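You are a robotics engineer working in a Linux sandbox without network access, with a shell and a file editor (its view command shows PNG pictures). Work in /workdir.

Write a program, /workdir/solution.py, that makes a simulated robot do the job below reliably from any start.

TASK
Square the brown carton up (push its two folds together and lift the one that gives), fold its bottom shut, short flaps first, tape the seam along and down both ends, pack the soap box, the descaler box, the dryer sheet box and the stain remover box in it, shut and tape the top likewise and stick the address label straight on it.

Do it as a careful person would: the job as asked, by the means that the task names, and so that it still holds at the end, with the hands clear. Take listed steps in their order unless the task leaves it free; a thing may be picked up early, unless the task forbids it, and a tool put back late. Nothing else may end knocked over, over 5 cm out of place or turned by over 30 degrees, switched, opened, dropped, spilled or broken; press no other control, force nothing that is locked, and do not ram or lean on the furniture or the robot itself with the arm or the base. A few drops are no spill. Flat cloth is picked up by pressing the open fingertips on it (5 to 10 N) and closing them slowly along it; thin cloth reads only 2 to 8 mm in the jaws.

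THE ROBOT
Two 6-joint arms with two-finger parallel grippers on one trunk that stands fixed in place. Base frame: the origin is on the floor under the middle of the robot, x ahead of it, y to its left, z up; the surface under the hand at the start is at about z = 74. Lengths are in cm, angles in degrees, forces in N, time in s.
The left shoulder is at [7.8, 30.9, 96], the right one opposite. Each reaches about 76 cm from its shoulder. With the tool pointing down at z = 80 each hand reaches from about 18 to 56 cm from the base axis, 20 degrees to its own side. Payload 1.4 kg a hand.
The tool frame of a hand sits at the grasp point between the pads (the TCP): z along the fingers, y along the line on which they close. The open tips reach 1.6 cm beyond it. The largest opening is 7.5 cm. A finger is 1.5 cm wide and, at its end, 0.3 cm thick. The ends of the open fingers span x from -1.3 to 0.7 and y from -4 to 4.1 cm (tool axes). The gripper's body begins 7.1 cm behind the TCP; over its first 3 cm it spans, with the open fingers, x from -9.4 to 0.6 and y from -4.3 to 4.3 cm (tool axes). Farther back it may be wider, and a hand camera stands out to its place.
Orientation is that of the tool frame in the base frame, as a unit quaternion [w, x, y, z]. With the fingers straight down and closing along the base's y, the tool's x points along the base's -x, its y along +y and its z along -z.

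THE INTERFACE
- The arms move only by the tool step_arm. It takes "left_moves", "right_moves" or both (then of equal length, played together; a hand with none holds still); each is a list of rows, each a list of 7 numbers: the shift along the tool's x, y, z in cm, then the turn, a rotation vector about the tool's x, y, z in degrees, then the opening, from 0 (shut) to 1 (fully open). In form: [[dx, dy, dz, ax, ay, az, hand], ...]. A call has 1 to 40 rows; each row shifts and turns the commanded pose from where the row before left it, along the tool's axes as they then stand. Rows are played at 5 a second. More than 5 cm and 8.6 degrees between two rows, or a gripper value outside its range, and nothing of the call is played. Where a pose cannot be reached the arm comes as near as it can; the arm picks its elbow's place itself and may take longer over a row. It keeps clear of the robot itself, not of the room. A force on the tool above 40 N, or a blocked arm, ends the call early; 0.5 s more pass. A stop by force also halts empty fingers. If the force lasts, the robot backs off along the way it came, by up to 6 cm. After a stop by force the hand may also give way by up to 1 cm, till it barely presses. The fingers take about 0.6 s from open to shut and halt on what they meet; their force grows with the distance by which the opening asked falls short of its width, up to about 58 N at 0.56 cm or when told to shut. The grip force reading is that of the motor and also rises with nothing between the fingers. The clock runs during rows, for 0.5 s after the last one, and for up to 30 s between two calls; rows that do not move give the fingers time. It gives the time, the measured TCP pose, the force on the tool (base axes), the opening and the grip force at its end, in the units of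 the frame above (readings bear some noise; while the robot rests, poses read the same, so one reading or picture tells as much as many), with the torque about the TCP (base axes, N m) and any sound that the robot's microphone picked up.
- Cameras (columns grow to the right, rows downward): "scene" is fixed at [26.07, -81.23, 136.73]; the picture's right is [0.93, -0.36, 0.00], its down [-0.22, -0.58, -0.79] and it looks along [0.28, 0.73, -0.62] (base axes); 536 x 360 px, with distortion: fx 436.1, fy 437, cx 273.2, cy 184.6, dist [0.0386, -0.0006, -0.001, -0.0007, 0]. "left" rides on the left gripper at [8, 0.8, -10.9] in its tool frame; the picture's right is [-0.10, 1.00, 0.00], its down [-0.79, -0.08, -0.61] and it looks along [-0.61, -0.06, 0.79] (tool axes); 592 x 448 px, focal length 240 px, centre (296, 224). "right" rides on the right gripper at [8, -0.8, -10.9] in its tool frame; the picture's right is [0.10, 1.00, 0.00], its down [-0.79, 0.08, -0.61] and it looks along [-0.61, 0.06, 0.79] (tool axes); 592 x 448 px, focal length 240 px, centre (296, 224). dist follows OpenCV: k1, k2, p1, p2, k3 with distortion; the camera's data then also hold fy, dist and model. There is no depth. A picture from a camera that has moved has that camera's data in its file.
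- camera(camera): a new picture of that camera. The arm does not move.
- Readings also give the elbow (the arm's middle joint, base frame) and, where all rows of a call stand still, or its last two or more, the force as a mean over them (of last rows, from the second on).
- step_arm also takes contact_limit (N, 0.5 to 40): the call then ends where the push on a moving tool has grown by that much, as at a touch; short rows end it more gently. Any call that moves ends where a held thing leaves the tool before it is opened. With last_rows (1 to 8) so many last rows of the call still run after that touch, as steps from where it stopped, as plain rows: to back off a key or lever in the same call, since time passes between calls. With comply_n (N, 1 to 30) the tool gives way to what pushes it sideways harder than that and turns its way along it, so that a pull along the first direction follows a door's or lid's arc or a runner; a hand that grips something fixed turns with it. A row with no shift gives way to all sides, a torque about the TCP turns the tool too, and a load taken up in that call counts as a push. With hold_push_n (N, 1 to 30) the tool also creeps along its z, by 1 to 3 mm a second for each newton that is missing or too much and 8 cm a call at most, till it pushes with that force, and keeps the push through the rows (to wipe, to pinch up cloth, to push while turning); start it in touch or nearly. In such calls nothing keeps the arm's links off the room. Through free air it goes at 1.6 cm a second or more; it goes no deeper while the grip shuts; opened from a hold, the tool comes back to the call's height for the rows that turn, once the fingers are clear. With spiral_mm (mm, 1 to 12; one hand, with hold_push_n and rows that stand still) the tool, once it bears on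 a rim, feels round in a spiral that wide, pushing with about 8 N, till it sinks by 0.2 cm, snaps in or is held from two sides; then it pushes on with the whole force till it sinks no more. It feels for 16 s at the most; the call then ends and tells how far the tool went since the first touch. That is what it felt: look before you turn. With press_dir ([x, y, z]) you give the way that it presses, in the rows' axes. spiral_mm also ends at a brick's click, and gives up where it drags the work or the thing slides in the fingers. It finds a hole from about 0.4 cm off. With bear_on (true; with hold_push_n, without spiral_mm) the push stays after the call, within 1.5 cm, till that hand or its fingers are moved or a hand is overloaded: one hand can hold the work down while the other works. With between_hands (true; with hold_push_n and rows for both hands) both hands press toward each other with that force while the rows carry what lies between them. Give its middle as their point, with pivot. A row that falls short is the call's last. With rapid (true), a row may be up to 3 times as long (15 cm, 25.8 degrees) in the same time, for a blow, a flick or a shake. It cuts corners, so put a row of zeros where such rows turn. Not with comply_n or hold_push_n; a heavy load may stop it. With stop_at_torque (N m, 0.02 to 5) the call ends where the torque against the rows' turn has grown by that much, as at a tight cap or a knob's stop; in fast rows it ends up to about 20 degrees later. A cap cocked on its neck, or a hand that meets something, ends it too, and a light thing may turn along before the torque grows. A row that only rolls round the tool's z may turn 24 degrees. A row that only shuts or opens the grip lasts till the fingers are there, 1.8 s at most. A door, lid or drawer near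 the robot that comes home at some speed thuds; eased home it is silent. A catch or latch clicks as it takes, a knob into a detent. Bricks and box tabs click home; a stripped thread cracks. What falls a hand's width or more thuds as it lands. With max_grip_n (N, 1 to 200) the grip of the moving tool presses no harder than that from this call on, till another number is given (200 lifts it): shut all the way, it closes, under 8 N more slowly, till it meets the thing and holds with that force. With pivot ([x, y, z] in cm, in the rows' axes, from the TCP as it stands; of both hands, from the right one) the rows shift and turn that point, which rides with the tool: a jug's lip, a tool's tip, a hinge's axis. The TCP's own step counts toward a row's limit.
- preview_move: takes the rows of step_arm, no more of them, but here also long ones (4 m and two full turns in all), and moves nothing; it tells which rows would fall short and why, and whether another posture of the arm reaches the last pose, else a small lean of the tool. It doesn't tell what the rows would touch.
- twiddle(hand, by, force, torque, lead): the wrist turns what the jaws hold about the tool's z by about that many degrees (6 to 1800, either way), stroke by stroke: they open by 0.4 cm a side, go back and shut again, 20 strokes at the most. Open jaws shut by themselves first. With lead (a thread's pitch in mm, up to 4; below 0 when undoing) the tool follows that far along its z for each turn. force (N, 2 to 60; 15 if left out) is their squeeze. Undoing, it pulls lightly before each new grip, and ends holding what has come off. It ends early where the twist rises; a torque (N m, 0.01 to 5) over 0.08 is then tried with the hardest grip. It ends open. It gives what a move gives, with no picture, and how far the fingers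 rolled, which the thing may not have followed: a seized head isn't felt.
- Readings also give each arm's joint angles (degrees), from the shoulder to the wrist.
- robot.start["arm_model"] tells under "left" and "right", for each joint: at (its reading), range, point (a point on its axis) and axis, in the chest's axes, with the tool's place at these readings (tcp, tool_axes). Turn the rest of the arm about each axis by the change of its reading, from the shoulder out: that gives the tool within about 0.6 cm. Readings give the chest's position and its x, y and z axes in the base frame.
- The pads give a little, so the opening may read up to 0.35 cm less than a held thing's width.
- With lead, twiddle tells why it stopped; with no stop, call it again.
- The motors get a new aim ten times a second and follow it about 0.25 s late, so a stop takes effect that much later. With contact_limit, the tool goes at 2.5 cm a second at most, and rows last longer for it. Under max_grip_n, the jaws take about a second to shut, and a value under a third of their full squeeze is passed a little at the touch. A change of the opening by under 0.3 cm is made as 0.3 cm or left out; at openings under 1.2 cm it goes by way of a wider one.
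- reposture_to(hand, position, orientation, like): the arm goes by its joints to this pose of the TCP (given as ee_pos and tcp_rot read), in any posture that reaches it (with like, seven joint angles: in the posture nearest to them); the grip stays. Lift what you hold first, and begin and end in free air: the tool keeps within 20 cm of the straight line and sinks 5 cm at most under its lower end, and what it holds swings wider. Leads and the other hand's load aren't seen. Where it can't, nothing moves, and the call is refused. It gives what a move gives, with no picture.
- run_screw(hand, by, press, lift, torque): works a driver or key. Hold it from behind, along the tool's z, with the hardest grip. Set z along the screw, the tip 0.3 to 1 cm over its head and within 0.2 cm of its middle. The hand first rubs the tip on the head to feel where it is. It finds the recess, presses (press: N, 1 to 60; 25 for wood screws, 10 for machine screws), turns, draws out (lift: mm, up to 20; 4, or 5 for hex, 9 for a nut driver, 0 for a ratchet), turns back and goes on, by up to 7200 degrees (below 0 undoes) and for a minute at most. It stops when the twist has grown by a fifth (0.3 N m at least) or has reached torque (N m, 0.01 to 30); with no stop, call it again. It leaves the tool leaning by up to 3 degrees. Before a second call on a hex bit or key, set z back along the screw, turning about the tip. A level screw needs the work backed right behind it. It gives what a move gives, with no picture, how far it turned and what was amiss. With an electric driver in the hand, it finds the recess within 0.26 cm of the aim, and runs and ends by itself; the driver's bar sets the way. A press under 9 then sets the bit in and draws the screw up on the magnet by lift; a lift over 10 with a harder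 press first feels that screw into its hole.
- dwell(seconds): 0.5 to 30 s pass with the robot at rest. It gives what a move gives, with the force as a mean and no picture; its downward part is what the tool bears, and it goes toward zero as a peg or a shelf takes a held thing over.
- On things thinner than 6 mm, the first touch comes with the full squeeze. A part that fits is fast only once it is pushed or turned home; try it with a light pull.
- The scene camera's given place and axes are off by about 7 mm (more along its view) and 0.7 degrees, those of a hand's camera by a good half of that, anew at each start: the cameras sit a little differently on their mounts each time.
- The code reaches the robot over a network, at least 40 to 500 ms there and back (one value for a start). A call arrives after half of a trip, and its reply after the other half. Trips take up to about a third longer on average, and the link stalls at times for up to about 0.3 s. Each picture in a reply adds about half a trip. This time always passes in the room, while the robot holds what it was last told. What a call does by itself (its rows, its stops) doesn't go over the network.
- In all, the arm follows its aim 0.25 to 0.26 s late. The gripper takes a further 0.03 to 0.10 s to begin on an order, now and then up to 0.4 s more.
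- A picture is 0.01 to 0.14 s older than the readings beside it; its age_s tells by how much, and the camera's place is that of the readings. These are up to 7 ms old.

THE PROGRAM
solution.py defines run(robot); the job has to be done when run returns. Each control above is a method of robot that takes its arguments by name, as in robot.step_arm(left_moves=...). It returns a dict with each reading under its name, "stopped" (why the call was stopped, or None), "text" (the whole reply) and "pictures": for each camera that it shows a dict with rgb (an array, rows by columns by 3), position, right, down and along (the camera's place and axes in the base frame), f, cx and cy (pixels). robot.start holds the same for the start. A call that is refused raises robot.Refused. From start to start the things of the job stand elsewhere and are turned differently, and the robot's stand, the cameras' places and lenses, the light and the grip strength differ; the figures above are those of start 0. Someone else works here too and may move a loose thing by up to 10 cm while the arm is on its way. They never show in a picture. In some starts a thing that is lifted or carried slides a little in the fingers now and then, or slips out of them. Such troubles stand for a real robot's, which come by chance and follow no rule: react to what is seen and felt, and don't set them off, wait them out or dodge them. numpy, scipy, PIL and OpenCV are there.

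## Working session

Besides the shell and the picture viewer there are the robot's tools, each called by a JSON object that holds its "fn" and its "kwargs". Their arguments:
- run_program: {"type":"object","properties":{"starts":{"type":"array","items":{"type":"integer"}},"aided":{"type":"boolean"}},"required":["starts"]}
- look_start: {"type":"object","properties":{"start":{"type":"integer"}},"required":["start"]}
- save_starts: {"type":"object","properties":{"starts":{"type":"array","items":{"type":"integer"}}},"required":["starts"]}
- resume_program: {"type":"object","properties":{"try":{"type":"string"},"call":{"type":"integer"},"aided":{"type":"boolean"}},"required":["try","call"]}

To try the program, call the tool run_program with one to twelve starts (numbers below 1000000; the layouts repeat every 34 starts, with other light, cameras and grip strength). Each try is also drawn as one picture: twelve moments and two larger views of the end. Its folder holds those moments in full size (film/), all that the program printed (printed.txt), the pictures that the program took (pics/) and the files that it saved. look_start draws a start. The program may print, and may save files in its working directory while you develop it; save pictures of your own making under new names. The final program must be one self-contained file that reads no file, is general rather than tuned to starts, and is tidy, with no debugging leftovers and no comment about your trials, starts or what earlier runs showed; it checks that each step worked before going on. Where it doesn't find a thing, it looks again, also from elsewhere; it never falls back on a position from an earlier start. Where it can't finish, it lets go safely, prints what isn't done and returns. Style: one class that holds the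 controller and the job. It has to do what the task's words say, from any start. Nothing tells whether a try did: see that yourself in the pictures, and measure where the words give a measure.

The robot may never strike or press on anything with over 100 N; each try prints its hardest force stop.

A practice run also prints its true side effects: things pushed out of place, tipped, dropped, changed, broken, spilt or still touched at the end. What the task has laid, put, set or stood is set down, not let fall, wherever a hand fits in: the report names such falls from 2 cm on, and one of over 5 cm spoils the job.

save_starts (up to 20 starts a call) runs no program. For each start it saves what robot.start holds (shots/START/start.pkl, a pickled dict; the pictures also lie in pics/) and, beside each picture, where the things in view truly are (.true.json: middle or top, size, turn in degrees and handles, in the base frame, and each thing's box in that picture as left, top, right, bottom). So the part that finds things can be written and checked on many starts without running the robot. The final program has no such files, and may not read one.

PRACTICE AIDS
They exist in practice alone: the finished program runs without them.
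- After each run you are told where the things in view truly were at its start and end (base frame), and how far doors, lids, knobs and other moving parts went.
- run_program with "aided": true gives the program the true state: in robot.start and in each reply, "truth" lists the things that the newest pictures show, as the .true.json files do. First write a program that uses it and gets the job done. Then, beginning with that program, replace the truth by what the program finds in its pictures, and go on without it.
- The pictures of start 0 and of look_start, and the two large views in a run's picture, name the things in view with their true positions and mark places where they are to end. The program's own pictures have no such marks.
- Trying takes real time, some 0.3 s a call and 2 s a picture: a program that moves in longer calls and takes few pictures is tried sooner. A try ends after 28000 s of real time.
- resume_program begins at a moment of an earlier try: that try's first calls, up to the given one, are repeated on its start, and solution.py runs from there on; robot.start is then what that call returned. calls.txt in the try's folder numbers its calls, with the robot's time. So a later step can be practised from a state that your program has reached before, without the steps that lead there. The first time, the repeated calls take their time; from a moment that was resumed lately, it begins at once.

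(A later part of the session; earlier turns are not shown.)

```bash
cd /workdir; sed -n 250,500p src/e_job.py
```

```text
        """Push a flap over with the fingertips, following it round, while the other hand holds the carton.

        tool(angle) gives the hand's axes and its place along the hinge, hold(angle) the other hand's
        place, axes and moment. Easing off now and then lets a flap that rubs square the tube.
        Returns the angle reached.
        """
        other, along, radius, pad = OTHER[hand], np.cross(Z, inward), 5.9, 0.5
        eased = stalls = radial_fix = side_fix = 0
        hold_fix = ZERO

        def ray(a):
            return inward * sin(a) + Z * cos(a)

        def aim(a, push):
            p = hinge + ray(a) * radius - ray(a + 90) * pad + along * side
            goal, r = pushing(hand, p, axes, push, max_lag=12)
            return p, (goal + ray(a) * radial_fix + along * side_fix, r, 0)

        while angle < end - 4:
            target = min(end, angle + (10 if angle < 30 else 18))
            axes, side = tool(target)
            push = force * ray((angle + target) / 2 + 90)
            p, goal = aim(target, push)
            held, held_axes, moment = hold(target)
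            reaction = -push * vec(1, 1, 0)
            p_other, r_other = pushing(other, held, held_axes, reaction - 2 * Z * (angle > 30), np.cross(p - held, reaction) + moment)
            ways = {hand: goal, other: (p_other + hold_fix, r_other, 0)}
            if not self.move(**ways, step=1.2, turn=5, wait=1):
                force -= 3
            drift = (self.tip(other) - held) * vec(1, 1, 0)
            hold_fix = hold_fix - 0.6 * drift
            d = self.tip(hand) - hinge - drift
            found_radius = np.sqrt(max(1, (d @ inward)**2 + d[2]**2 - pad**2))
            found = heading((d[2], d @ inward)) + heading((found_radius, pad))
            force = np.clip(force + 2 * np.radians(target - found) * radius, 0, 12 if found < 55 else 16)
            radial_fix = np.clip(radial_fix + 0.6 * (radius - found_radius), -1.5, 1.5)
            side_fix += 0.5 * (side - d @ along)
            self.trace(f'fold t{target:.0f} a{found:.0f} r{found_radius:.1f} f{force:.1f}')
            stalls = stalls + 1 if found < angle + 3 else 0
            angle = max(found, 0)
            if found_radius < 3.6:
                return 0
            if stalls >= (5 if angle < end - 12 else 2):
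                break
            if force > ease and angle > max(30, eased + 8):
                eased, force = angle, force - 2
                self.move(**{**ways, hand: aim(angle, 2 * inward)[1]}, step=2, wait=2)
        return angle

    def far_flap_grip(self, angle, u=7.3):
        """Where the left hand pinches the far flap, near its left end."""
        flap = self.axes @ rot(X, -angle)
        return self.at(0, -7.5, 0.35) + flap @ vec(u, -0.15, 4), flap @ down(180, 75)

    def pinches(self, hand):
        return 0.15 < self.gap(hand) < 0.6

    def far_flap_angle(self):
        normal = self.axes.T @ self.pose(LEFT)[1][:, 1]
        return wrap(-heading(normal[1:]), 180)

    def pinch_far_flap(self):
        """Take the far flap with the right hand and bring the carton to where its flaps are folded."""
        for attempt in range(3):
            p, axes = self.at(-5, -7.5, 3.3), self.axes @ down(0, 33)
            self.travel(RIGHT, p - 7 * axes[:, 2], self.axes @ rot(X, -18) @ down(0, 33), 0.7)
            self.reach(RIGHT, (p, axes))
            self.grip(RIGHT, 0, max_grip_n=200)
            if self.pinches(RIGHT):
                break
            self.leave_far_flap()
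            self.see_carton()
        else:
            raise RuntimeError('the far flap was missed')
        x, y, yaw = self.folding_spot
        self.set_carton(vec(x, y, self.centre[2]) + rot(Z, yaw) @ X * CREASES[1] * sin(self.skew), rot(Z, yaw))
        # The open tube hangs just clear of the table, so that it is free to square itself.
        p = self.at(-5, -7.5, 3.3 + 0.3 * (self.lower != SHUT))
        axes = self.axes @ down(0, 33)
        self.reach(RIGHT, (p, axes), step=1, free=X + Y)
        self.move(right=(p - 0.3 * self.axes[:, 1], axes), step=1, wait=1)
        self.see_carton([LEFT])

    def leave_far_flap(self):
        self.grip(RIGHT, 0.6)
        self.move(right=(self.tip(RIGHT) - 7 * self.pose(RIGHT)[1][:, 2], self.axes @ rot(X, -18) @ down(0, 33)))

    def crease_left_flap(self):
        """Pinch the left flap and roll it inwards, which also squares the open tube."""
        skew, hinge = self.skew, self.at(CREASES[0], 0, 0)

        def grip(angle, back=0, tilt=None):
            flap = self.axes @ rot(Z, -skew * max(0, 1 - angle / 25)) @ rot(Y, -angle)
            axes = flap @ down(-90, tilt or outward)
            return hinge + flap @ vec(0.15, 6.5 - (tilt or outward) / 4, 4.7) - back * axes[:, 2], axes

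        outward = self.choose(RIGHT, [(0.5 * (tilt - 28), tilt) for tilt in (28, 32, 36, 42)],
                            lambda tilt: [(*grip(self.upper[0], 5, tilt), 0.6)], ('carton', 'arm'))
        self.travel(RIGHT, *grip(self.upper[0], 5), 0.6)
        self.reach(RIGHT, grip(self.upper[0]))
        self.grip(RIGHT, 0, max_grip_n=200)
        if self.pinches(RIGHT):
            self.move(right=[pushing(RIGHT, *grip(angle), -2.5 * Z, -self.axes[:, 1] * min(2 * angle, 35))
                             for angle in np.linspace(self.upper[0], 53, 6)[1:]], step=1, turn=3, wait=4)
            self.move(right=grip(26))
            self.set_carton(skew=np.clip(skew, -4, 4), upper=(24, 0, 0, 0))
        self.grip(RIGHT, 0.4)
        self.move(right=grip(self.upper[0], 5.5))
        self.see_carton()

    def fold_left_flap(self):
        """Push the left flap over close to the far wall, which the right hand holds."""
        lever, skew = 1.9, self.skew
        held, g = (*self.aim(RIGHT)[:2], ZERO), self.axes

        def tool(a):
            return g @ down(200, np.interp(a, (25, 70), (52, 33))), np.interp(a, (58, 90), (7.5 - lever, 3.2))

        self.travel(LEFT, self.at(17, lever - 6, 7), tool(0)[0], 0)
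        self.move(left=pushing(LEFT, self.at(11.3, lever - 7.5, 5.9), tool(0)[0], -g[:, 0]), step=1.2, wait=1)
        self.set_carton(self.centre + g @ vec(-sin(skew), 1 - cos(skew), 0) * CREASES[1], skew=0)
        if self.fold(LEFT, self.at(HALF_LONG, 0, 0), -g[:, 0], tool, 125, lambda a: held) > 100:
            self.move(left=(None, None), wait=110)
            self.move(left=[(self.at(7, 1, 3), tool(0)[0]), (self.at(15, 0, 7), None)], right=held[:2])
            self.reach(RIGHT, (held[0] - 0.3 * Z * (self.lower != SHUT), held[1]), step=1)
            self.set_carton(upper=(66, 0, 0, 0))
            return True
        self.move(left=[(self.tip(LEFT) + 3 * g[:, 0] + Z, tool(0)[0]), (self.at(17, -3, 7), None)], right=held[:2])
        self.leave_far_flap()
        self.see_carton(skews=(0, -12, 12, 24))
        return False

    def fold_flaps(self):
        """Fold the short flaps, then crease the long ones over them."""
        for attempt in range(3):
            if self.lower != SHUT or attempt:
                self.crease_left_flap()
            self.pinch_far_flap()
            if self.fold_left_flap():
                break
        else:
            raise RuntimeError('the left flap stuck')
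        self.hand_over_far_flap()
        self.fold_right_flap()
        self.fold_far_flap()

    def hand_over_far_flap(self):
        """The left hand takes the far flap, which frees the right one for the right flap."""
        g, held = self.axes, self.tip(RIGHT)
        self.move(left=(*self.far_flap_grip(0, 15), 0.6))
        self.reach(LEFT, self.far_flap_grip(0, 12.5), self.far_flap_grip(0), step=2)
        self.move(left=(None, None, 0), right=(None, None, 0.5), wait=3, max_grip_n=200)
        self.move(right=[(held + g @ vec(-1, 0, 2.5), g @ down(-15, 30)), (held + g @ vec(-3, 0, 5.5), g @ down(-35, 35)),
                         (self.at(-15, -4, 9), g @ down(-35, 50), 0)])

    def hold_far_flap(self):
        """See to it that the left hand pinches the far flap."""
        for attempt in range(4):
            if self.pinches(LEFT):
                return
            self.grip(LEFT, 0.4)
            self.move(left=(self.tip(LEFT) - 7 * self.pose(LEFT)[1][:, 2], None))
            self.see_carton()
            angle = self.upper[2]
            self.travel(LEFT, *self.far_flap_grip(angle, 15), 0.5)
            self.reach(LEFT, self.far_flap_grip(angle, 12.5), self.far_flap_grip(angle), step=2)
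            self.grip(LEFT, 0, max_grip_n=200)
        raise RuntimeError('the far flap was missed')

    def fold_right_flap(self):
        def tool(a):
            return (self.axes @ down(np.interp(a, (40, 80), (-30, -8)), np.interp(a, (25, 70), (50, 36))),
                    np.interp(a, (40, 90), (-3, 0.6)))

        for attempt in range(4):
            self.hold_far_flap()
            outward = rot(self.axes[:, 0], 4 - 2 * (not attempt))  # the far flap leans out of the way, more at each attempt
            held = (self.tip(LEFT) + outward @ (4 * Z) - 4 * Z, outward @ self.aim(LEFT)[1], ZERO)
            self.travel(RIGHT, self.at(-15, -4, 9), self.axes @ down(-35, 50), 0)
            self.glance(LEFT, RIGHT)
            self.reach(RIGHT, (self.at(-11.8, -3, 5.9),))
            hinge = self.at(-HALF_LONG, -1.5, 0) + 1.5 * self.axes[:, 1]
            if self.fold(RIGHT, hinge, self.axes[:, 0], tool, 104, lambda a: held) > 88:
                return
            self.move(left=held[:2], right=[(self.tip(RIGHT) + self.axes @ vec(-3, 0, 4), tool(30)[0]), (self.at(-15, -4, 9), None)], step=2)
        raise RuntimeError('the right flap stuck')

    def roll_far_flap(self, angle):
        return pushing(LEFT, *self.far_flap_grip(angle), -4 * Z, -42 * self.axes[:, 0])

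    def fold_far_flap(self):
        """Tipped a little, the far flap keeps one short flap down while the other is pressed; then it goes over both."""
        tool, u, end = self.axes @ down(-8, 36), self.axes[:, 0], -1
        for attempt in range(5):
            for angle in ((30, 47) if attempt else (20,)):
                self.move(left=self.roll_far_flap(angle), step=1, turn=4, wait=1)
                self.trace(f'tipped {self.far_flap_angle():.0f}')
                if self.far_flap_angle() < angle - 8 or self.gap(LEFT) > 0.5:
                    self.move(left=self.roll_far_flap(20), step=1, turn=4)
                    break
            else:
                if attempt:
                    self.move(right=[(self.at(5 * end, 0.6, 3), tool), (self.at(0, 2, 9), self.axes @ down(-30, 40))], step=2)
                    self.set_carton(upper=(86, 86, 45, 0))
                    return
            self.move(right=[(self.at(5 * end, 0.6, 5.5), tool), (self.at(-5.5 * end, 0.6, 5.5), None)], step=2)
            end = -end
            self.fold(RIGHT, self.at(HALF_LONG * end, 0, 0), -u * end, lambda a: (tool, -0.6 * end), 99,
                      lambda a: (*self.far_flap_grip(18), -36 * u), force=4, ease=20, angle=54)
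        raise RuntimeError('the far flap stuck')

    def turn_for_taping(self):
        """Turn the carton by its far flap, so that each hand has its own side of the seam."""
        self.travel(RIGHT, vec(self.spot[0] - 6, self.spot[1] - 20, 99), down(20, 35), 1)
        start, yaw = self.centre, heading(self.axes[:, 0])
        goal = vec(*self.taping_spot, start[2])
        way = []
        for t in (0.25, 0.5, 0.75, 1):
            self.set_carton(start + (goal - start) * t, rot(Z, yaw + (TAPE_YAW - yaw) * t))
            way.append(pushing(LEFT, *self.far_flap_grip(45), ZERO, -25 * self.axes[:, 0]))
        self.move(left=way, step=1.5, turn=4, wait=2)
        self.see_carton([RIGHT])

    def fold_near_flap(self):
        """Push the near flap flat while the far one gives way to it, and keep it there."""
        def tool(a):
            return self.axes @ down(-58, np.interp(a, (30, 80), (50, 38))), 0

        def giving_way(a):
            angle = np.interp(a, (35, 65), (64, 42))
            return (*self.far_flap_grip(angle), -self.axes[:, 0] * (angle - 35))

        for attempt in range(3):
            self.hold_far_flap()
            self.travel(RIGHT, self.at(-2.5, 11, 9), tool(0)[0], 0)
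            self.move(left=self.roll_far_flap(64), step=1, turn=4)
            self.reach(RIGHT, (self.at(-1.5, 9, 6.5),))
            if self.fold(RIGHT, self.at(-1.5, 7.5, 0.35), -self.axes[:, 1], tool, 90, giving_way, force=4, ease=20) > 74:
                return
            self.move(right=[(self.tip(RIGHT) + self.axes @ vec(0, 3, 3), tool(0)[0]), (self.at(-2.5, 11, 9), None)], step=2)
            self.see_carton([RIGHT], flaps=[(60, 20)])
        raise RuntimeError('the near flap stuck')

    def shut_far_flap(self):
        """The left hand lets go of the far flap and takes over the holding of both long flaps."""
        self.move(left=self.far_flap_grip(37), step=1, turn=4)
        self.grip(LEFT, 0.3)
        self.move(left=[self.far_flap_grip(37, 13), (self.at(15, -3, 7), self.axes @ down(180, 55), 1)])
        self.press_long_flaps(-1.2)
        self.move(right=[(self.tip(RIGHT) + Z, self.pose(RIGHT)[1]), (self.at(-6, 6, 7), None)], step=2)
        self.set_carton(upper=SHUT)
```

```bash
cd /workdir; sed -n 803,1223p src/e_job.py
```

```text
    # ------------------------------------------------------------------ turning over

    def carry(self, way, overhang=0):
        """Take the carton between the fingertips, by its short walls, and lead it through the states
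        (middle between the tips, yaw, turn of the hands about that line, squeeze, push down)."""
        sides, tools, fix = {LEFT: 1, RIGHT: -1}, {}, {LEFT: ZERO, RIGHT: ZERO}

        def place(hand, middle, yaw, out=0):
            under = max(0, -sides[hand] * overhang)  # under a wall that leans over, the tip sits higher and comes from farther out
            rise = 0.06 * under + max(0, 1.5 * (out - 1.5))
            return middle + rot(Z, yaw) @ X * sides[hand] * (HALF_LONG + 0.7 + out + sin(under) * (rise + out)) + Z * rise

        def hold(hand, tool, middle, yaw, turn, squeeze=0, weight=0, out=0):
            p, axes = place(hand, middle, yaw, out), rot(Z, yaw) @ rot(X, turn) @ tool
            if squeeze:
                p, axes = pushing(hand, p, axes, -rot(Z, yaw) @ X * sides[hand] * squeeze - Z * weight / 2, max_lag=12)
            return p + fix[hand] * bool(squeeze), axes, 0

        def go(*states, step=1):
            """False if a tip is held up or has slipped off its wall."""
            self.move(**{hand: [hold(hand, tools[hand], *state) for state in states] for hand in sides}, step=step, turn=4, wait=1)
            middle, yaw = states[-1][:2]
            errors = {hand: (place(hand, middle, yaw) - self.tip(hand)) @ rot(Z, yaw) for hand in sides}
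            for hand, error in errors.items():
                fix[hand] = np.clip(fix[hand] + 0.5 * rot(Z, yaw) @ (error * vec(0, 1, 1)), -2, 2)
            self.trace(f'carry {errors[LEFT]} {errors[RIGHT]}')
            return errors[LEFT][0] - errors[RIGHT][0] < 3.2 and min(error[2] for error in errors.values()) > -2.5

        first, last = (*way[0][:3], 0, 0), (*way[-1][:3], 0, 0)
        for hand, side in sides.items():
            options = [(0.05 * abs(lean - 42) + 0.03 * abs(ahead) + 0.02 * abs(roll),
                        rot(Y, side * (lean - 0.7 * side * overhang)) @ rot(X, -ahead) @ down(-90, 0, roll))
                       for lean in (42, 34, 50, 58) for ahead in (0, 15, -15, 30, 45, 60) for roll in (0, -25, 25, -50, 50)]
            tests = [(*first, 4), (*last, 4)] + way[::-1]
            tools[hand] = self.choose(hand, options, lambda tool: (hold(hand, tool, *state) for state in tests),
                                      ignore=('carton', 'arm'), room=min(2.5, way[0][0][2] - TABLE - 0.3))
        for hand in sides:
            self.travel(hand, *hold(hand, tools[hand], *first, 4))
        go((*first, 1.5), first, (*first[:3], 2))
        for before, state in zip([first] + way, way):
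            if not go(state, step=max(1, (state[0] - before[0])[2] / 3)):
                last = ((self.tip(LEFT) + self.tip(RIGHT)) / 2, *state[1:3], 0, 0)
                break
        go(last, (*last, 1.5), (*last, 4))

    def shift(self, place, yaw, height):
        """Set the carton down at another place and heading, holding it at this height."""
        for attempt in range(3):
            if heading(self.axes[:, 0]) > TAPE_YAW + 17 and self.upper == SHUT:  # its right wall faces away from the arm
                self.drag_carton(vec(*self.taping_spot, TAPE_YAW), [(0, vec(8.5, v, self.at(0, 0, LID)[2] - TABLE)) for v in (0, -4, 4)])
                self.see_carton()
        start, end, start_yaw = vec(*self.centre[:2], TABLE + height), vec(*place, TABLE + height), heading(self.axes[:, 0])
        way = [(start + (end - start) * t + Z * lift, start_yaw + (yaw - start_yaw) * t, 0, 6)
               for t, lift in ((0, 0), (0.05, 0.7), (0.5, 0.7), (1, 0.7), (1, 0))]
        self.carry(way)
        self.set_carton(vec(*place, self.centre[2]), rot(Z, yaw - start_yaw) @ self.axes)
        self.see_carton()

    def turn_over(self):
        """Lift the carton by the rim of its open end, so that it swings round and hangs with that end up."""
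        self.shift(self.spot, FOLD_YAW, 11.5)
        rim = 3.9
        for attempt in range(3):
            yaw, start = heading(self.axes[:, 0]), self.centre + self.axes[:, 2] * (rim if self.upper == OPEN else -rim)
            lowest = CARD + HALF_HIGH + rim
            way = [(start, yaw, -25, 4), (start, yaw, -25, 7), (vec(*start[:2], TABLE + 15.5), yaw, -25, 7)]
            way += [(vec(*self.spot, TABLE + height), FOLD_YAW, 20, 7, push)
                    for height, push in ((15, 0), (15, 0), (12, 0), (lowest + 0.8, 0), (lowest, 2))]
            self.carry(way)
            self.set_carton(vec(*self.spot, TABLE + lowest - rim), rot(Z, FOLD_YAW), upper=OPEN, lower=SHUT)
            self.see_how_it_lies()
            if self.upper == OPEN and self.axes[2, 2] > 0.5:
                if self.strayed(self.spot, FOLD_YAW, 5):
                    self.shift(self.spot, FOLD_YAW, 8)
                return
        raise RuntimeError('the carton did not turn over')

    # ------------------------------------------------------------------ the boxes

    def set_box(self, name, place, yaw, size=None):
        if size is not None:
            self.sizes[name] = size
        self.obstacles[name] = (vec(*place[:2], TABLE + self.sizes[name][2] / 2), rot(Z, yaw), self.sizes[name] / 2)

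    def box_grips(self, packing):
        """Ways to take a box: (cost, (tip's place along the box, tilt, its heading, misalignment, lean across))."""
        if packing:
            return [(0, (-2.3, -23, turn, 0, 0)) for turn in (0, 180)]
        return [(0.03 * abs(tilt - 10) + 0.3 * abs(along) + 0.004 * skew**2 + 0.008 * lean**2, (along, tilt, turn, skew, lean))
                for along in (0.5, -1.5, 2) for tilt in (10, 25, 40, 53) for turn in (0, 180)
                for skew in (0, 15, -15, 30, -30) for lean in (0, 12, -12, 24, -24)]

    def box_poses(self, name, centre, frame, grip):
        """Tip poses above and at a box, and the box's pose in the hand once the jaws have aligned it."""
        along, tilt, turn, skew, lean = grip
        _, width, height = self.sizes[name]
        held = frame @ rot(Z, turn + skew) @ rot(X, lean)
        axes = held @ down(0, tilt)
        rise = max(1.6, height - 2, 0.6 + 0.03 * tilt) + 0.02 * abs(lean)
        tip = centre + frame @ rot(Z, turn) @ X * along + Z * (rise - height / 2)
        opening = min(1, (width + 2.2 + 0.06 * (abs(skew) + abs(lean))) / 7.5)
        back = Z * 7 if tilt < 30 else Z * 5 - 4 * axes[:, 2]
        return [(tip + back, axes, opening), (tip, axes, opening)], (axes.T @ (centre - tip) * vec(1, 0, 1), axes.T @ held)

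    def plan_grasp(self, hand, name, packing=False, pose=None, prefer=None):
        centre, frame = pose or self.obstacles[name][:2]
        options = self.box_grips(packing)
        chance = np.random.default_rng(self.misses[name]).random(len(options)) * 3 * (self.misses[name] > 1 and not packing)
        return self.rate(hand, [(cost + more - (grip == prefer), grip) for (cost, grip), more in zip(options, chance)],
                         lambda grip: self.box_poses(name, centre, frame, grip)[0][::-1], ignore=(name, 'arm'), room=0.6)

    def take_box(self, hand, name, packing=False):
        """Grasp and lift a box. Returns its pose in the hand, or None if that did not work."""
        grip = None
        for look in range(4):
            grip = self.plan_grasp(hand, name, packing, prefer=grip)[1]
            if grip is None:
                return None
            (above, at), (offset, turn) = self.box_poses(name, *self.obstacles[name][:2], grip)
            if look and norm(self.tip(hand) - above[0]) < 5.5 and norm(turn_between(self.aim(hand)[1], above[1])) < 35:
                break
            self.travel(hand, *self.choose(hand, [(1, above), (0, (above[0] + 3 * Z, *above[1:]))], lambda pose: [pose], (name, 'arm')))
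            self.see_box(hand, name)
        self.travel(hand, *above)
        if self.reach(hand, (at[0] + 0.45 * (above[0] - at[0]),), at, within=1.2):
            self.grip(hand, 0, max_grip_n=BOX_GRIP)
            self.move(**{hand: [(at[0] + 3 * Z, None), (above[0], None)]}, step=2)
        if abs(self.gap(hand) - self.sizes[name][1]) > 0.7:
            if self.command[hand][2] == 0 and self.gap(hand) > 2.8:
                self.move(**{hand: (at[0], None)}, step=2)
            self.grip(hand, 1)
            self.move(**{hand: above[:2]}, step=2)
            self.misses[name] += 1
            self.find_box(name)
            return None
        del self.obstacles[name]
        self.source = ((at[0] + 0.2 * Z, at[1]), above)
        self.load[hand] = np.array([[*(TIP + offset + turn[:, 0] * side * 2), 3.2] for side in (-1, 1)])
        return offset, turn

    def drop_pose(self, held, centre, frame, opening=0):
        axes = frame @ held[1].T
        return centre - axes @ held[0], axes, opening

    def let_go(self, hand, name, spare):
        self.load[hand] = EMPTY
        self.move(**{hand: (None, None, (self.sizes[name][1] + spare) / 7.5)}, wait=3)

    def move_box(self, hand, name, places):
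        """Take a box to the best of the (cost, (x, y, yaw)) places that the hand reaches."""
        held = self.take_box(hand, name)
        if held is None:
            return
        height, opening = TABLE + self.sizes[name][2] / 2 + 0.3, min(1, (self.sizes[name][1] + 2) / 7.5)

        def poses(place):
            return [self.drop_pose(held, vec(*place[:2], height + rise), rot(Z, place[2]), opening) for rise in (0, 7)]

        options = [(cost, (x, y, yaw + turn)) for cost, (x, y, yaw) in places for turn in (0, 180)]
        cost, place = self.rate(hand, options, poses, ignore=('table', 'arm'), room=1)
        if cost > 30:
            raise RuntimeError(f'there is no free place for the {name}')
        self.set_down(hand, name, *poses(place))
        self.set_box(name, place, place[2])

    def set_down(self, hand, name, at, above):
        self.travel(hand, *above[:2])
        self.reach(hand, at[:2])
        self.let_go(hand, name, 2)
        self.move(**{hand: (above[0] + 2 * Z, None)}, step=2)

    def outline_of(self, name, pose=None):
        """Points round a box's foot."""
        centre, axes = pose or self.obstacles[name][:2]
        return centre + (FOOT * self.sizes[name] / 2) @ axes.T

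    def needed_space(self):
        """Blocks of the space in which the carton is squared up, moved and turned."""
        yaw, u = heading(self.axes[:, 0]), self.axes[:, 0]
        start, goal = vec(*self.centre[:2], TABLE) + 7.5 * u, vec(*self.spot, TABLE)
        space = [(start + 13 * u, rot(Z, yaw), vec(4.5, 5, 9))] + [(goal, rot(Z, a), vec(12.5, 10, 9)) for a in (FOLD_YAW, TAPE_YAW)]
        space.append((vec(*self.folding_spot[:2], TABLE), rot(Z, FOLD_YAW), vec(14.5, 10, 9)))
        for t in np.linspace(0, 1, 5):
            middle, frame = start + (vec(*self.lying_spot, TABLE) - start) * t, rot(Z, yaw + (FOLD_YAW - yaw) * t)
            space += [(middle, frame, vec(11.5, 13.4, 9)), (middle + 13 * frame[:, 0], frame, vec(4.5, 4.5, 9))]
        return space

    def free_places(self, name, xs, ys, yaws, keep_off=()):
        """(cost, place) for the places on the bare table that leave room round the box."""
        places, others = [], [box for other, box in self.obstacles.items() if other != name]
        for place in ((x, y, yaw) for x in xs for y in ys for yaw in yaws if x > self.table_edge + 5):
            foot = self.outline_of(name, (vec(*place[:2], TABLE + 0.5), rot(Z, place[2])))
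            room = box_distance(foot, *others).min()
            if room > 1.5 and foot[:, 0].min() > self.table_edge + 1 and (not keep_off or box_distance(foot, *keep_off).min() > 1):
                places.append((0.6 * max(0, 4 - room)**2 + 0.3 * max(0, self.table_edge + 9 - place[0]), place))
        return places

    def grasp_cost(self, hand, name, packing=False, pose=None):
        return self.plan_grasp(hand, name, packing, pose)[0]

    def clear_space(self):
        """Set aside the boxes that are in the way, or that the standing carton would put out of reach."""
        space, flat = self.needed_space(), self.obstacles['carton']
        standing = (vec(*self.spot, TABLE + 9), np.eye(3), vec(8, 11, 9))
        for attempt in range(16):
            self.obstacles['carton'] = standing
            waiting = [name for name in BOXES if box_distance(self.outline_of(name), *space).min() < 0
                       or (self.obstacles[name][0][1] < 0 and min(self.grasp_cost(hand, name) for hand in OTHER) > 6)]
            self.obstacles['carton'] = flat
            if not waiting:
                return
            cost, hand, name = min((self.grasp_cost(hand, name) + 4 * (hand == RIGHT), hand, name) for hand in OTHER for name in waiting)
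            here = self.obstacles[name][0]
            places = self.free_places(name, range(26, 58, 3), range(-2, 40, 3), range(-60, 61, 30), space)
            if hand == RIGHT:  # failing these, a place from which the left hand can take it on
                places += [(cost + 3, place) for cost, place in self.free_places(name, range(26, 58, 3), range(-8, 12, 3), range(-60, 91, 30))]
            self.fetch(hand, name, lambda: self.move_box(hand, name, [(cost + 0.03 * norm(place[:2] - here[:2]), place) for cost, place in places]))
        raise RuntimeError('the boxes could not be set aside')

    def fetch(self, hand, name, action):
        """Do something with a box. If that fails, put the box back unless it has left the fingers, and find it again."""
        self.park(OTHER[hand])
        try:
            action()
        except RuntimeError as trouble:
            self.trace(f'TROUBLE {trouble}')
            if not isinstance(trouble, Lost):
                self.misses[name] += 1
            if len(self.load[hand]):
                with suppress(Lost):
                    self.set_down(hand, name, *self.source)
            self.grip(hand, 1)
            self.find_box(name)

    def handover_places(self, name):
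        """Places beside the carton from which the right hand can take a box for packing."""
        places = []
        for cost, place in self.free_places(name, range(26, 53, 3), range(-6, 10, 3), (-30, -45, -15, 0, 15)):
            pose = (vec(*place[:2], TABLE + self.sizes[name][2] / 2), rot(Z, place[2]))
            if (more := self.grasp_cost(RIGHT, name, True, pose)) < 2.5:
                places.append((cost + more + 0.05 * abs(place[1]), place))
        return places

    def put_in(self, name):
        """Lower a box into the emptiest quarter of the carton, the hand leaning towards the carton's middle."""
        end, side = min(QUARTERS, key=lambda quarter: round(self.filled[quarter], 1))
        held = self.take_box(RIGHT, name, packing=True)
        if held is None:
            return
        _, width, height = self.sizes[name]
        along = self.axes @ rot(Z, 90 + 90 * end)

        def pose(u, v, rise, lean):
            frame = along @ rot(X, -lean * side * end)
            corner = self.centre + self.axes @ vec(u * end, v * side, 0)
            corner[2] = TABLE + FLOOR + rise
            return self.drop_pose(held, corner + frame @ vec(0, -side * end * width / 2, height / 2), frame)[:2]

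        edge, lean = (0.2, 2) if side > 0 else (1.4, 20)
        way = [pose(3.2, -width / 2, 18.5, -14 * side), pose(3.2, 0.8 * (side > 0) - width / 2, 8, -3 * side), pose(5.1, edge, 5, lean)]
        with suppress(Lost):
            self.travel(RIGHT, *way[0])
            self.move(right=way[1:] + [pose(5.1, edge, 1, lean), pushing(RIGHT, *pose(5.1, edge, 0, lean), -3 * Z)], step=1.2, turn=5, wait=1)
        inside = len(self.load[RIGHT])
        self.let_go(RIGHT, name, 0.9)
        if box_distance(self.tip(RIGHT), self.obstacles['carton']) < 0:
            self.move(right=[pose for pose in way[::-1] if pose[0][2] > self.tip(RIGHT)[2]], step=1.5, turn=5)
        self.travel(RIGHT, *way[0], 1)
        shares = self.see_inside(name)
        self.see_carton()
        if inside:
            self.filled[end, side] += 1
            return
        if sum(shares) <= 0.1:
            try:
                return self.find_box(name)
            except RuntimeError:
                if sum(shares) < 0.01:
                    raise
        self.filled = {quarter: self.filled[quarter] + part / sum(shares) for quarter, part in zip(QUARTERS, shares)}

    def pack(self):
        for attempt in range(30):
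            waiting = [name for name in BOXES if name in self.obstacles]
            if not waiting:
                return
            ready = [name for name in waiting if self.obstacles[name][0][1] < 12 and self.grasp_cost(RIGHT, name, True) < 4]
            if ready:
                self.fetch(RIGHT, ready[0], lambda: self.put_in(ready[0]))
                continue
            cost, hand, name = min((self.grasp_cost(hand, name) + 4 * (hand == RIGHT) + 0.5 * waiting.index(name), hand, name)
                                   for hand in OTHER for name in waiting)
            self.fetch(hand, name, lambda: self.move_box(hand, name, self.handover_places(name)))
        raise RuntimeError('not all boxes could be packed')

    def park(self, hand):
        p, axes = PARKED[hand]
        if norm(self.tip(hand) - p) > 3:
            self.travel(hand, p, axes, 1)

    # ------------------------------------------------------------------ the label

    def set_label(self, x, y, yaw):
        self.label = (vec(x, y, TABLE + LABEL_HEIGHT), yaw)
        self.obstacles['feeder'] = (self.label[0] + rot(Z, yaw) @ FEEDER[0], rot(Z, yaw), FEEDER[1])
        self.obstacles['label'] = (self.label[0], rot(Z, yaw), LABEL / 2 + 0.7)

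    def label_carton(self):
        for attempt in range(3):
            self.take_label()
            with suppress(Lost):
                self.stick_label()
            if self.see_label_on_lid():
                return
            self.find_label()
        raise RuntimeError('the label is not on the lid')

    def take_label(self):
        """Pinch the end of the label that stands out of the feeder and peel it off."""
        goal, laid = self.at(LABEL[0] / 2 - 1.6, LABEL_SIDE, LID + 1), self.axes @ rot(Z, 180)
        options = [(0.1 * abs(pitch - 25) + 0.05 * abs(swing), rot(Y, pitch) @ rot(Z, swing) @ down(0, 90, roll))
                   for pitch in (25, 32, 40, 50) for swing in (0, 20, -20, 40, -40) for roll in (90, -90)]

        def on_label(x, z=0):
            return self.label[0] + rot(Z, self.label[1]) @ vec(x + 1.6 - LABEL[0] / 2, 0, z)

        def poses(tool):
            axes = rot(Z, self.label[1]) @ tool
            return [(on_label(0) - 4 * axes[:, 2], axes, 0.45), (on_label(0), axes, 0.45), (goal, laid @ tool, 0)]

        self.label_tool = self.choose(LEFT, options, poses, ignore=('feeder', 'label', 'carton', 'arm'))
        for look in range(3):
            before = poses(self.label_tool)[0]
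            self.travel(LEFT, *before)
            self.see_label()
            if norm(poses(self.label_tool)[0][0] - self.tip(LEFT)) < 2:
                break
        self.reach(LEFT, *poses(self.label_tool)[:2], step=1)
        self.grip(LEFT, 0, max_grip_n=200)
        del self.obstacles['label']
        self.move(left=[(on_label(x, z), None) for x, z in ((-1, 1), (-4, 3), (-9, 10))], step=1)
        self.load[LEFT] = np.array([[*(TIP + self.label_tool.T @ vec(*p)), 3.8] for p in ((3, 0, -1.5), (6, 0, -4.5))])

    def stick_label(self):
        """Let the label's free end down on the lid, lay the rest and press it on all over."""
        free = LABEL[0] - 1.6

        def held(rise, back=0):
            return self.at(np.sqrt(free**2 - min(rise, 7)**2) - LABEL[0] / 2 + back, LABEL_SIDE, LID + rise), self.axes @ rot(Z, 180) @ self.label_tool

        options = [(0.02 * abs(tilt - 30) + 0.01 * abs(yaw + 30), self.axes @ down(yaw, tilt))
                   for tilt in (15, 30, 45) for yaw in range(-120, 1, 30)]
        tool = self.choose(RIGHT, options, lambda axes: [(self.at(u, LABEL_SIDE, w), axes, 0) for u, w in ((-13, 6), (5, 1))],
                           ignore=('carton', 'arm'))

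        def dabs(*places):
            way = []
            for u in places:
                above = (self.at(u, LABEL_SIDE, LID + 1.3), tool)
                way += [above, pushing(RIGHT, self.at(u, LABEL_SIDE, LID + 0.1), tool, -7 * Z), (None, None), (None, None), above]
            return way

        self.travel(RIGHT, self.at(-13, LABEL_SIDE, 6), tool, 0)
        self.travel(LEFT, *held(11))
        self.load[LEFT] = EMPTY
        expected = self.centre
        if self.glance(RIGHT) and norm(self.centre - expected) > 2:
            self.move(left=held(11), right=(self.at(-13, LABEL_SIDE, 6), None), step=2)
        self.move(left=[held(rise) for rise in (7, 5.5, 4, 2.5, 1.5)], step=0.8, wait=1)
        self.move(right=[(self.at(-5, LABEL_SIDE, 4), None)] + dabs(-4.8, -3.2, -1.6)[:-1], step=1)
        self.move(left=(*held(1.6), 0.2), wait=2)
        self.move(left=[held(1.6, 3), held(3, 8)], step=1)
        self.move(left=held(8, 14))
        self.move(right=dabs(-1.6)[-1:] + dabs(0, 1.6, 3.2, 4.8), step=1.2)
        self.move(right=(self.at(-12, LABEL_SIDE, 10), None))

    def return_gun(self):
        def arrival(grip, pose):
            return 0 if norm((pose - self.gun_home)[:2]) < 1.5 and abs(wrap(pose[2] - self.gun_home[2])) < 8 else np.inf

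        self.bring_gun(arrival)
        self.lay_gun_down()
        for hand in OTHER:
            self.park(hand)

    def free_hands(self, *hands):
        """Let go and draw back from the work."""
        for hand in hands:
            with suppress(RuntimeError):
                if len(self.load[hand]) and hand == RIGHT and 'handle' not in self.obstacles:
                    if box_distance(self.tip(RIGHT, self.roller), self.obstacles['carton']) < 4:  # drawing away cuts the tape
                        self.move(right=(self.tip(RIGHT) + 9 * Z - 3 * self.axes[:, 0], self.pose(RIGHT)[1]), step=1)
                    self.put_gun_down()
                elif self.clearance(hand, self.joints(hand), self.command[hand][2], ('arm',)) < 1.5:
                    self.move(**{hand: (self.tip(hand), self.pose(hand)[1], max(0.4, self.command[hand][2]))}, wait=1)
                    self.move(**{hand: (self.tip(hand) + (6 * Z - 4 * self.pose(hand)[1][:, 2]) * (self.tip(hand)[2] < 100), None)}, step=2)

    def work(self):
        """Do the job step by step. Where a step fails, let go and tell what is left."""
        shut = [self.fold_flaps, self.turn_for_taping, self.fold_near_flap, self.shut_far_flap]
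        job = {'square the carton up': [self.survey, self.clear_space, self.square_up],
               'fold its bottom shut': [self.stand_up, *shut],
               'tape its bottom': [self.tape],
               'pack the boxes': [self.turn_over, self.pack],
               'fold its top shut': shut,
               'tape its top': [self.tape],
               'stick the label on': [self.label_carton],
               'put the tape gun back': [self.return_gun]}
        for index, steps in enumerate(job.values()):
            try:
                for step in steps:
                    step()
            except RuntimeError as trouble:
                print(f'Stopped because {trouble}. Not done: {", ".join(list(job)[index:])}.')
                self.free_hands(RIGHT, LEFT)
                return
        print('The carton is packed, taped and labelled.')


def run(robot):
    Packer(robot).work()
```

```bash
cd /workdir; cat src/a_base.py | sed -n 1,60p; echo ......; sed -n 1,115p src/d_vision.py
```

```text
"""Set up a flat carton, tape its bottom, pack four boxes, tape its top and label it.

Lengths are in cm, angles in degrees and forces in N, all in the base frame.
"""
import heapq
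import re
from collections import Counter
from contextlib import suppress
from functools import partial
from itertools import accumulate, product, takewhile
from types import SimpleNamespace

import cv2
import numpy as np
from scipy.linalg import block_diag
from scipy.spatial.transform import Rotation

X, Y, Z = np.eye(3)
ZERO, EMPTY = np.zeros(3), np.zeros((0, 4))
LEFT, RIGHT = 'left', 'right'
OTHER = {LEFT: RIGHT, RIGHT: LEFT}
TABLE = 74.0


def vec(*values):
    return np.array(values, float)


def norm(v):
    return np.linalg.norm(v, axis=-1)


def sin(deg):
    return np.sin(np.radians(deg))


def cos(deg):
    return np.cos(np.radians(deg))


def heading(v):
    return np.degrees(np.arctan2(v[1], v[0]))


def wrap(deg, period=360):
    return (deg + period / 2) % period - period / 2


def spin(rotvec):
    return cv2.Rodrigues(np.radians(np.asarray(rotvec, float)))[0]


def rot(axis, deg):
    return spin(axis * deg)


def turn_between(a, b):
    """Rotation vector from a to b, in the axes of a."""
    return np.degrees(Rotation.from_matrix(a.T @ b).as_rotvec())

......

    # ------------------------------------------------------------------ looking

    def view(self, camera, picture):
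        """A picture with its colours, its camera and the part of it that the robot leaves open."""
        logs = np.log(cv2.GaussianBlur(np.asarray(picture['rgb'], np.float32), (0, 0), 0.7) + 6)
        view = SimpleNamespace(
            camera=camera, light=logs.mean(-1), evidence={}, position=vec(*picture['position']),
            axes=np.column_stack([picture['right'], picture['down'], picture['along']]),
            focal=vec(picture['f'], picture.get('fy', picture['f'])), middle=vec(picture['cx'], picture['cy']) - 0.5,
            bulge=picture.get('dist', [0])[0], links=np.zeros((6, 30)), play=np.repeat((0.05, 0.03), 3))
        view.pivot = view.position
        if camera != 'scene':
            tcp, axes = self.read_pose(camera)
            view.pivot, view.play = tcp, np.repeat((0.4, 0.15), 3)
            view.links[:, OFFSETS[camera]] = jacobian(camera, inverse(camera, tcp, axes)[0])
        swing = np.radians(np.cross(view.axes.T, view.pivot - view.position).T)
        view.links[:, MOUNTS[camera]] = np.block([[view.axes, np.zeros((3, 3))], [swing, view.axes]])
        view.nudge = view.links @ self.errors.mean

        solids = []
        for hand in OTHER:
            tcp, axes = self.pose(hand)
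            if hand == camera:
                finger = FINGER + Y * self.gap(hand) / 2
                solids += [tcp + part @ axes.T for part in (finger, finger * vec(1, -1, 1), PALM)]
                continue
            for centre, radius in zip(*self.balls(hand, inverse(hand, tcp, axes)[0], self.gap(hand) / 7.5)):
                if (centre - view.position) @ view.axes[:, 2] > radius:
                    solids.append(centre + (radius + 1) * RING @ view.axes.T)
        view.open = 1 - cv2.dilate(cover(view, solids), np.ones((9, 9)))
        view.past_carton = 1 - cover(view, [block(*self.obstacles['carton'])] if self.skew < FLAT_SKEW else [])
        self.balance_colours(view, logs[..., [0, 2]] - logs[..., 1:2])
        return view

    def balance_colours(self, view, tint):
        """Take out the camera's colour cast, which the grey robot tells roughly and the table closely."""
        robot = tint[(view.open < 0.5) & (view.light > 3)]
        cast = self.casts.get(view.camera, np.median(robot, 0) if len(robot) > 2000 else 0)
        table = project(view, GRID[22:52, 17:108].reshape(-1, 3))
        samples = np.column_stack([sample(np.ascontiguousarray(plane), table) for plane in (tint[..., 0], tint[..., 1], view.light)])
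        for spread in (0.13, 0.11, 0.08):
            samples = samples[(norm(samples[:, :2] - TABLE_TINT - cast) < spread) & (samples[:, 2] > 3.8)]
            if len(samples) > 200 and view.camera not in self.casts:
                cast = np.median(samples[:, :2], 0) - TABLE_TINT
        if len(samples) > 200:
            self.casts[view.camera] = cast
        view.level = np.median(samples[:, 2]) if len(samples) > 30 else 4.75
        view.saturation, view.hue = norm(tint - cast), heading(np.moveaxis(tint - cast, -1, 0))

    def look(self, *cameras):
        return [self.view(camera, self.robot.camera(camera=camera)['pictures'][camera]) for camera in cameras]

    def go_and_look(self, hand, attempt=0, tilt=45, distance=22, height=101):
        """Bring a free hand to where its camera sees its own end of the carton; each attempt tries another side."""
        target = self.centre
        facing = (heading(self.axes[:, 0]) - 40 if hand == RIGHT else heading(target - MOUNT[hand]) - 15) + (0, -25, 20)[attempt % 3]
        options = [(0.05 * abs(turn) + 0.1 * abs(nearer),
                    (vec(*target[:2], height) - rot(Z, facing + turn) @ X * (distance - nearer), down(facing + turn, tilt - nearer)))
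                   for turn in range(-60, 61, 15) for nearer in (0, 6, -6, -12)]
        pose = self.rate(hand, options, lambda pose: [(*pose, 1)], room=3)[1]
        if pose is not None and norm(self.tip(hand) - pose[0]) > 2:
            self.travel(hand, *pose, 1)

    def look_round(self, attempt=0):
        """Pictures of the whole table, from both hands and from the scene camera."""
        views = []
        self.free_hands(LEFT, RIGHT)
        for places, tilt in (({RIGHT: -45, LEFT: 3}, 24), ({LEFT: 24, RIGHT: -18}, 38)):
            for hand, y in places.items():
                y += (0, 7, -7)[attempt % 3]
                self.travel(hand, vec(26 + tilt / 6 + 3 * attempt, y, 103), down((y - MOUNT[hand][1]) / 4, tilt), 1)
            views += self.look(LEFT, RIGHT, 'scene')
        return views

    def trust(self, fit, least):
        """Whether enough of a fit's outline was found. A good fit also tells how the cameras sit."""
        if fit and fit.found > CLEAR:
            self.learn(*fit.lesson)
        return bool(fit) and fit.found > least

    def seek(self, views, colour, shapes, height, side, yaws):
        """Find a thing anywhere on the table: the best fit of its shapes round the patches of its colour."""
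        def patches(view, colour, width):
            picture = (share(view, colour) * in_sight(view, colour)).astype(np.float32)
            return cv2.GaussianBlur(sample(picture, project(view, GRID + Z * height)), (0, 0), width)

        maps = [patches(view, colour, side / 2.5) for view in views]
        if colour in COMPANIONS:
            maps = [np.sqrt(own * patches(view, COMPANIONS[colour], 4)) for own, view in zip(maps, views)]
        density, fits = np.mean(maps, 0) * self.on_table, []
        for attempt in range(4):
            cell = np.unravel_index(density.argmax(), density.shape)
            if density[cell] < 0.01 or any(fit.found > 0.6 for fit in fits):
                break
            density = density * (norm(GRID - GRID[cell]) > side + 1)
            for variant, shape in enumerate(shapes):
                fits.append(locate(views, self.errors, colour, shape, [vec(*GRID[cell][:2], yaw) for yaw in yaws], (5, 5, 20), min(10, side)))
                fits[-1].variant = variant
        return max(fits, key=lambda fit: fit.found, default=None)

    def find(self, what, views, *wanted, least=0.4):
        """Seek a thing in these pictures and then in new ones, from other places."""
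        for attempt in range(3):
            fit = self.seek(views if views and not attempt else self.look_round(attempt), *wanted)
            if fit and fit.doubt[2] < 8 and self.trust(fit, least):
                self.vague[what] = fit.found < CLEAR
                return fit
        raise RuntimeError(f'the {what} was not found')

    def find_flat_carton(self, views=None):
        self.set_carton(vec(45, 0, 0), rot(Z, 90) @ rot(X, -90), FLAT_SKEW, OPEN, OPEN)
        shape = [lambda values: self.carton_shape((*values, FLAT_SKEW, 0, 0))]
        self.take_carton_pose(*self.find('flat carton', views, 'carton', shape, 0.5, 18, range(40, 141, 10), least=0.55).values, FLAT_SKEW)
```

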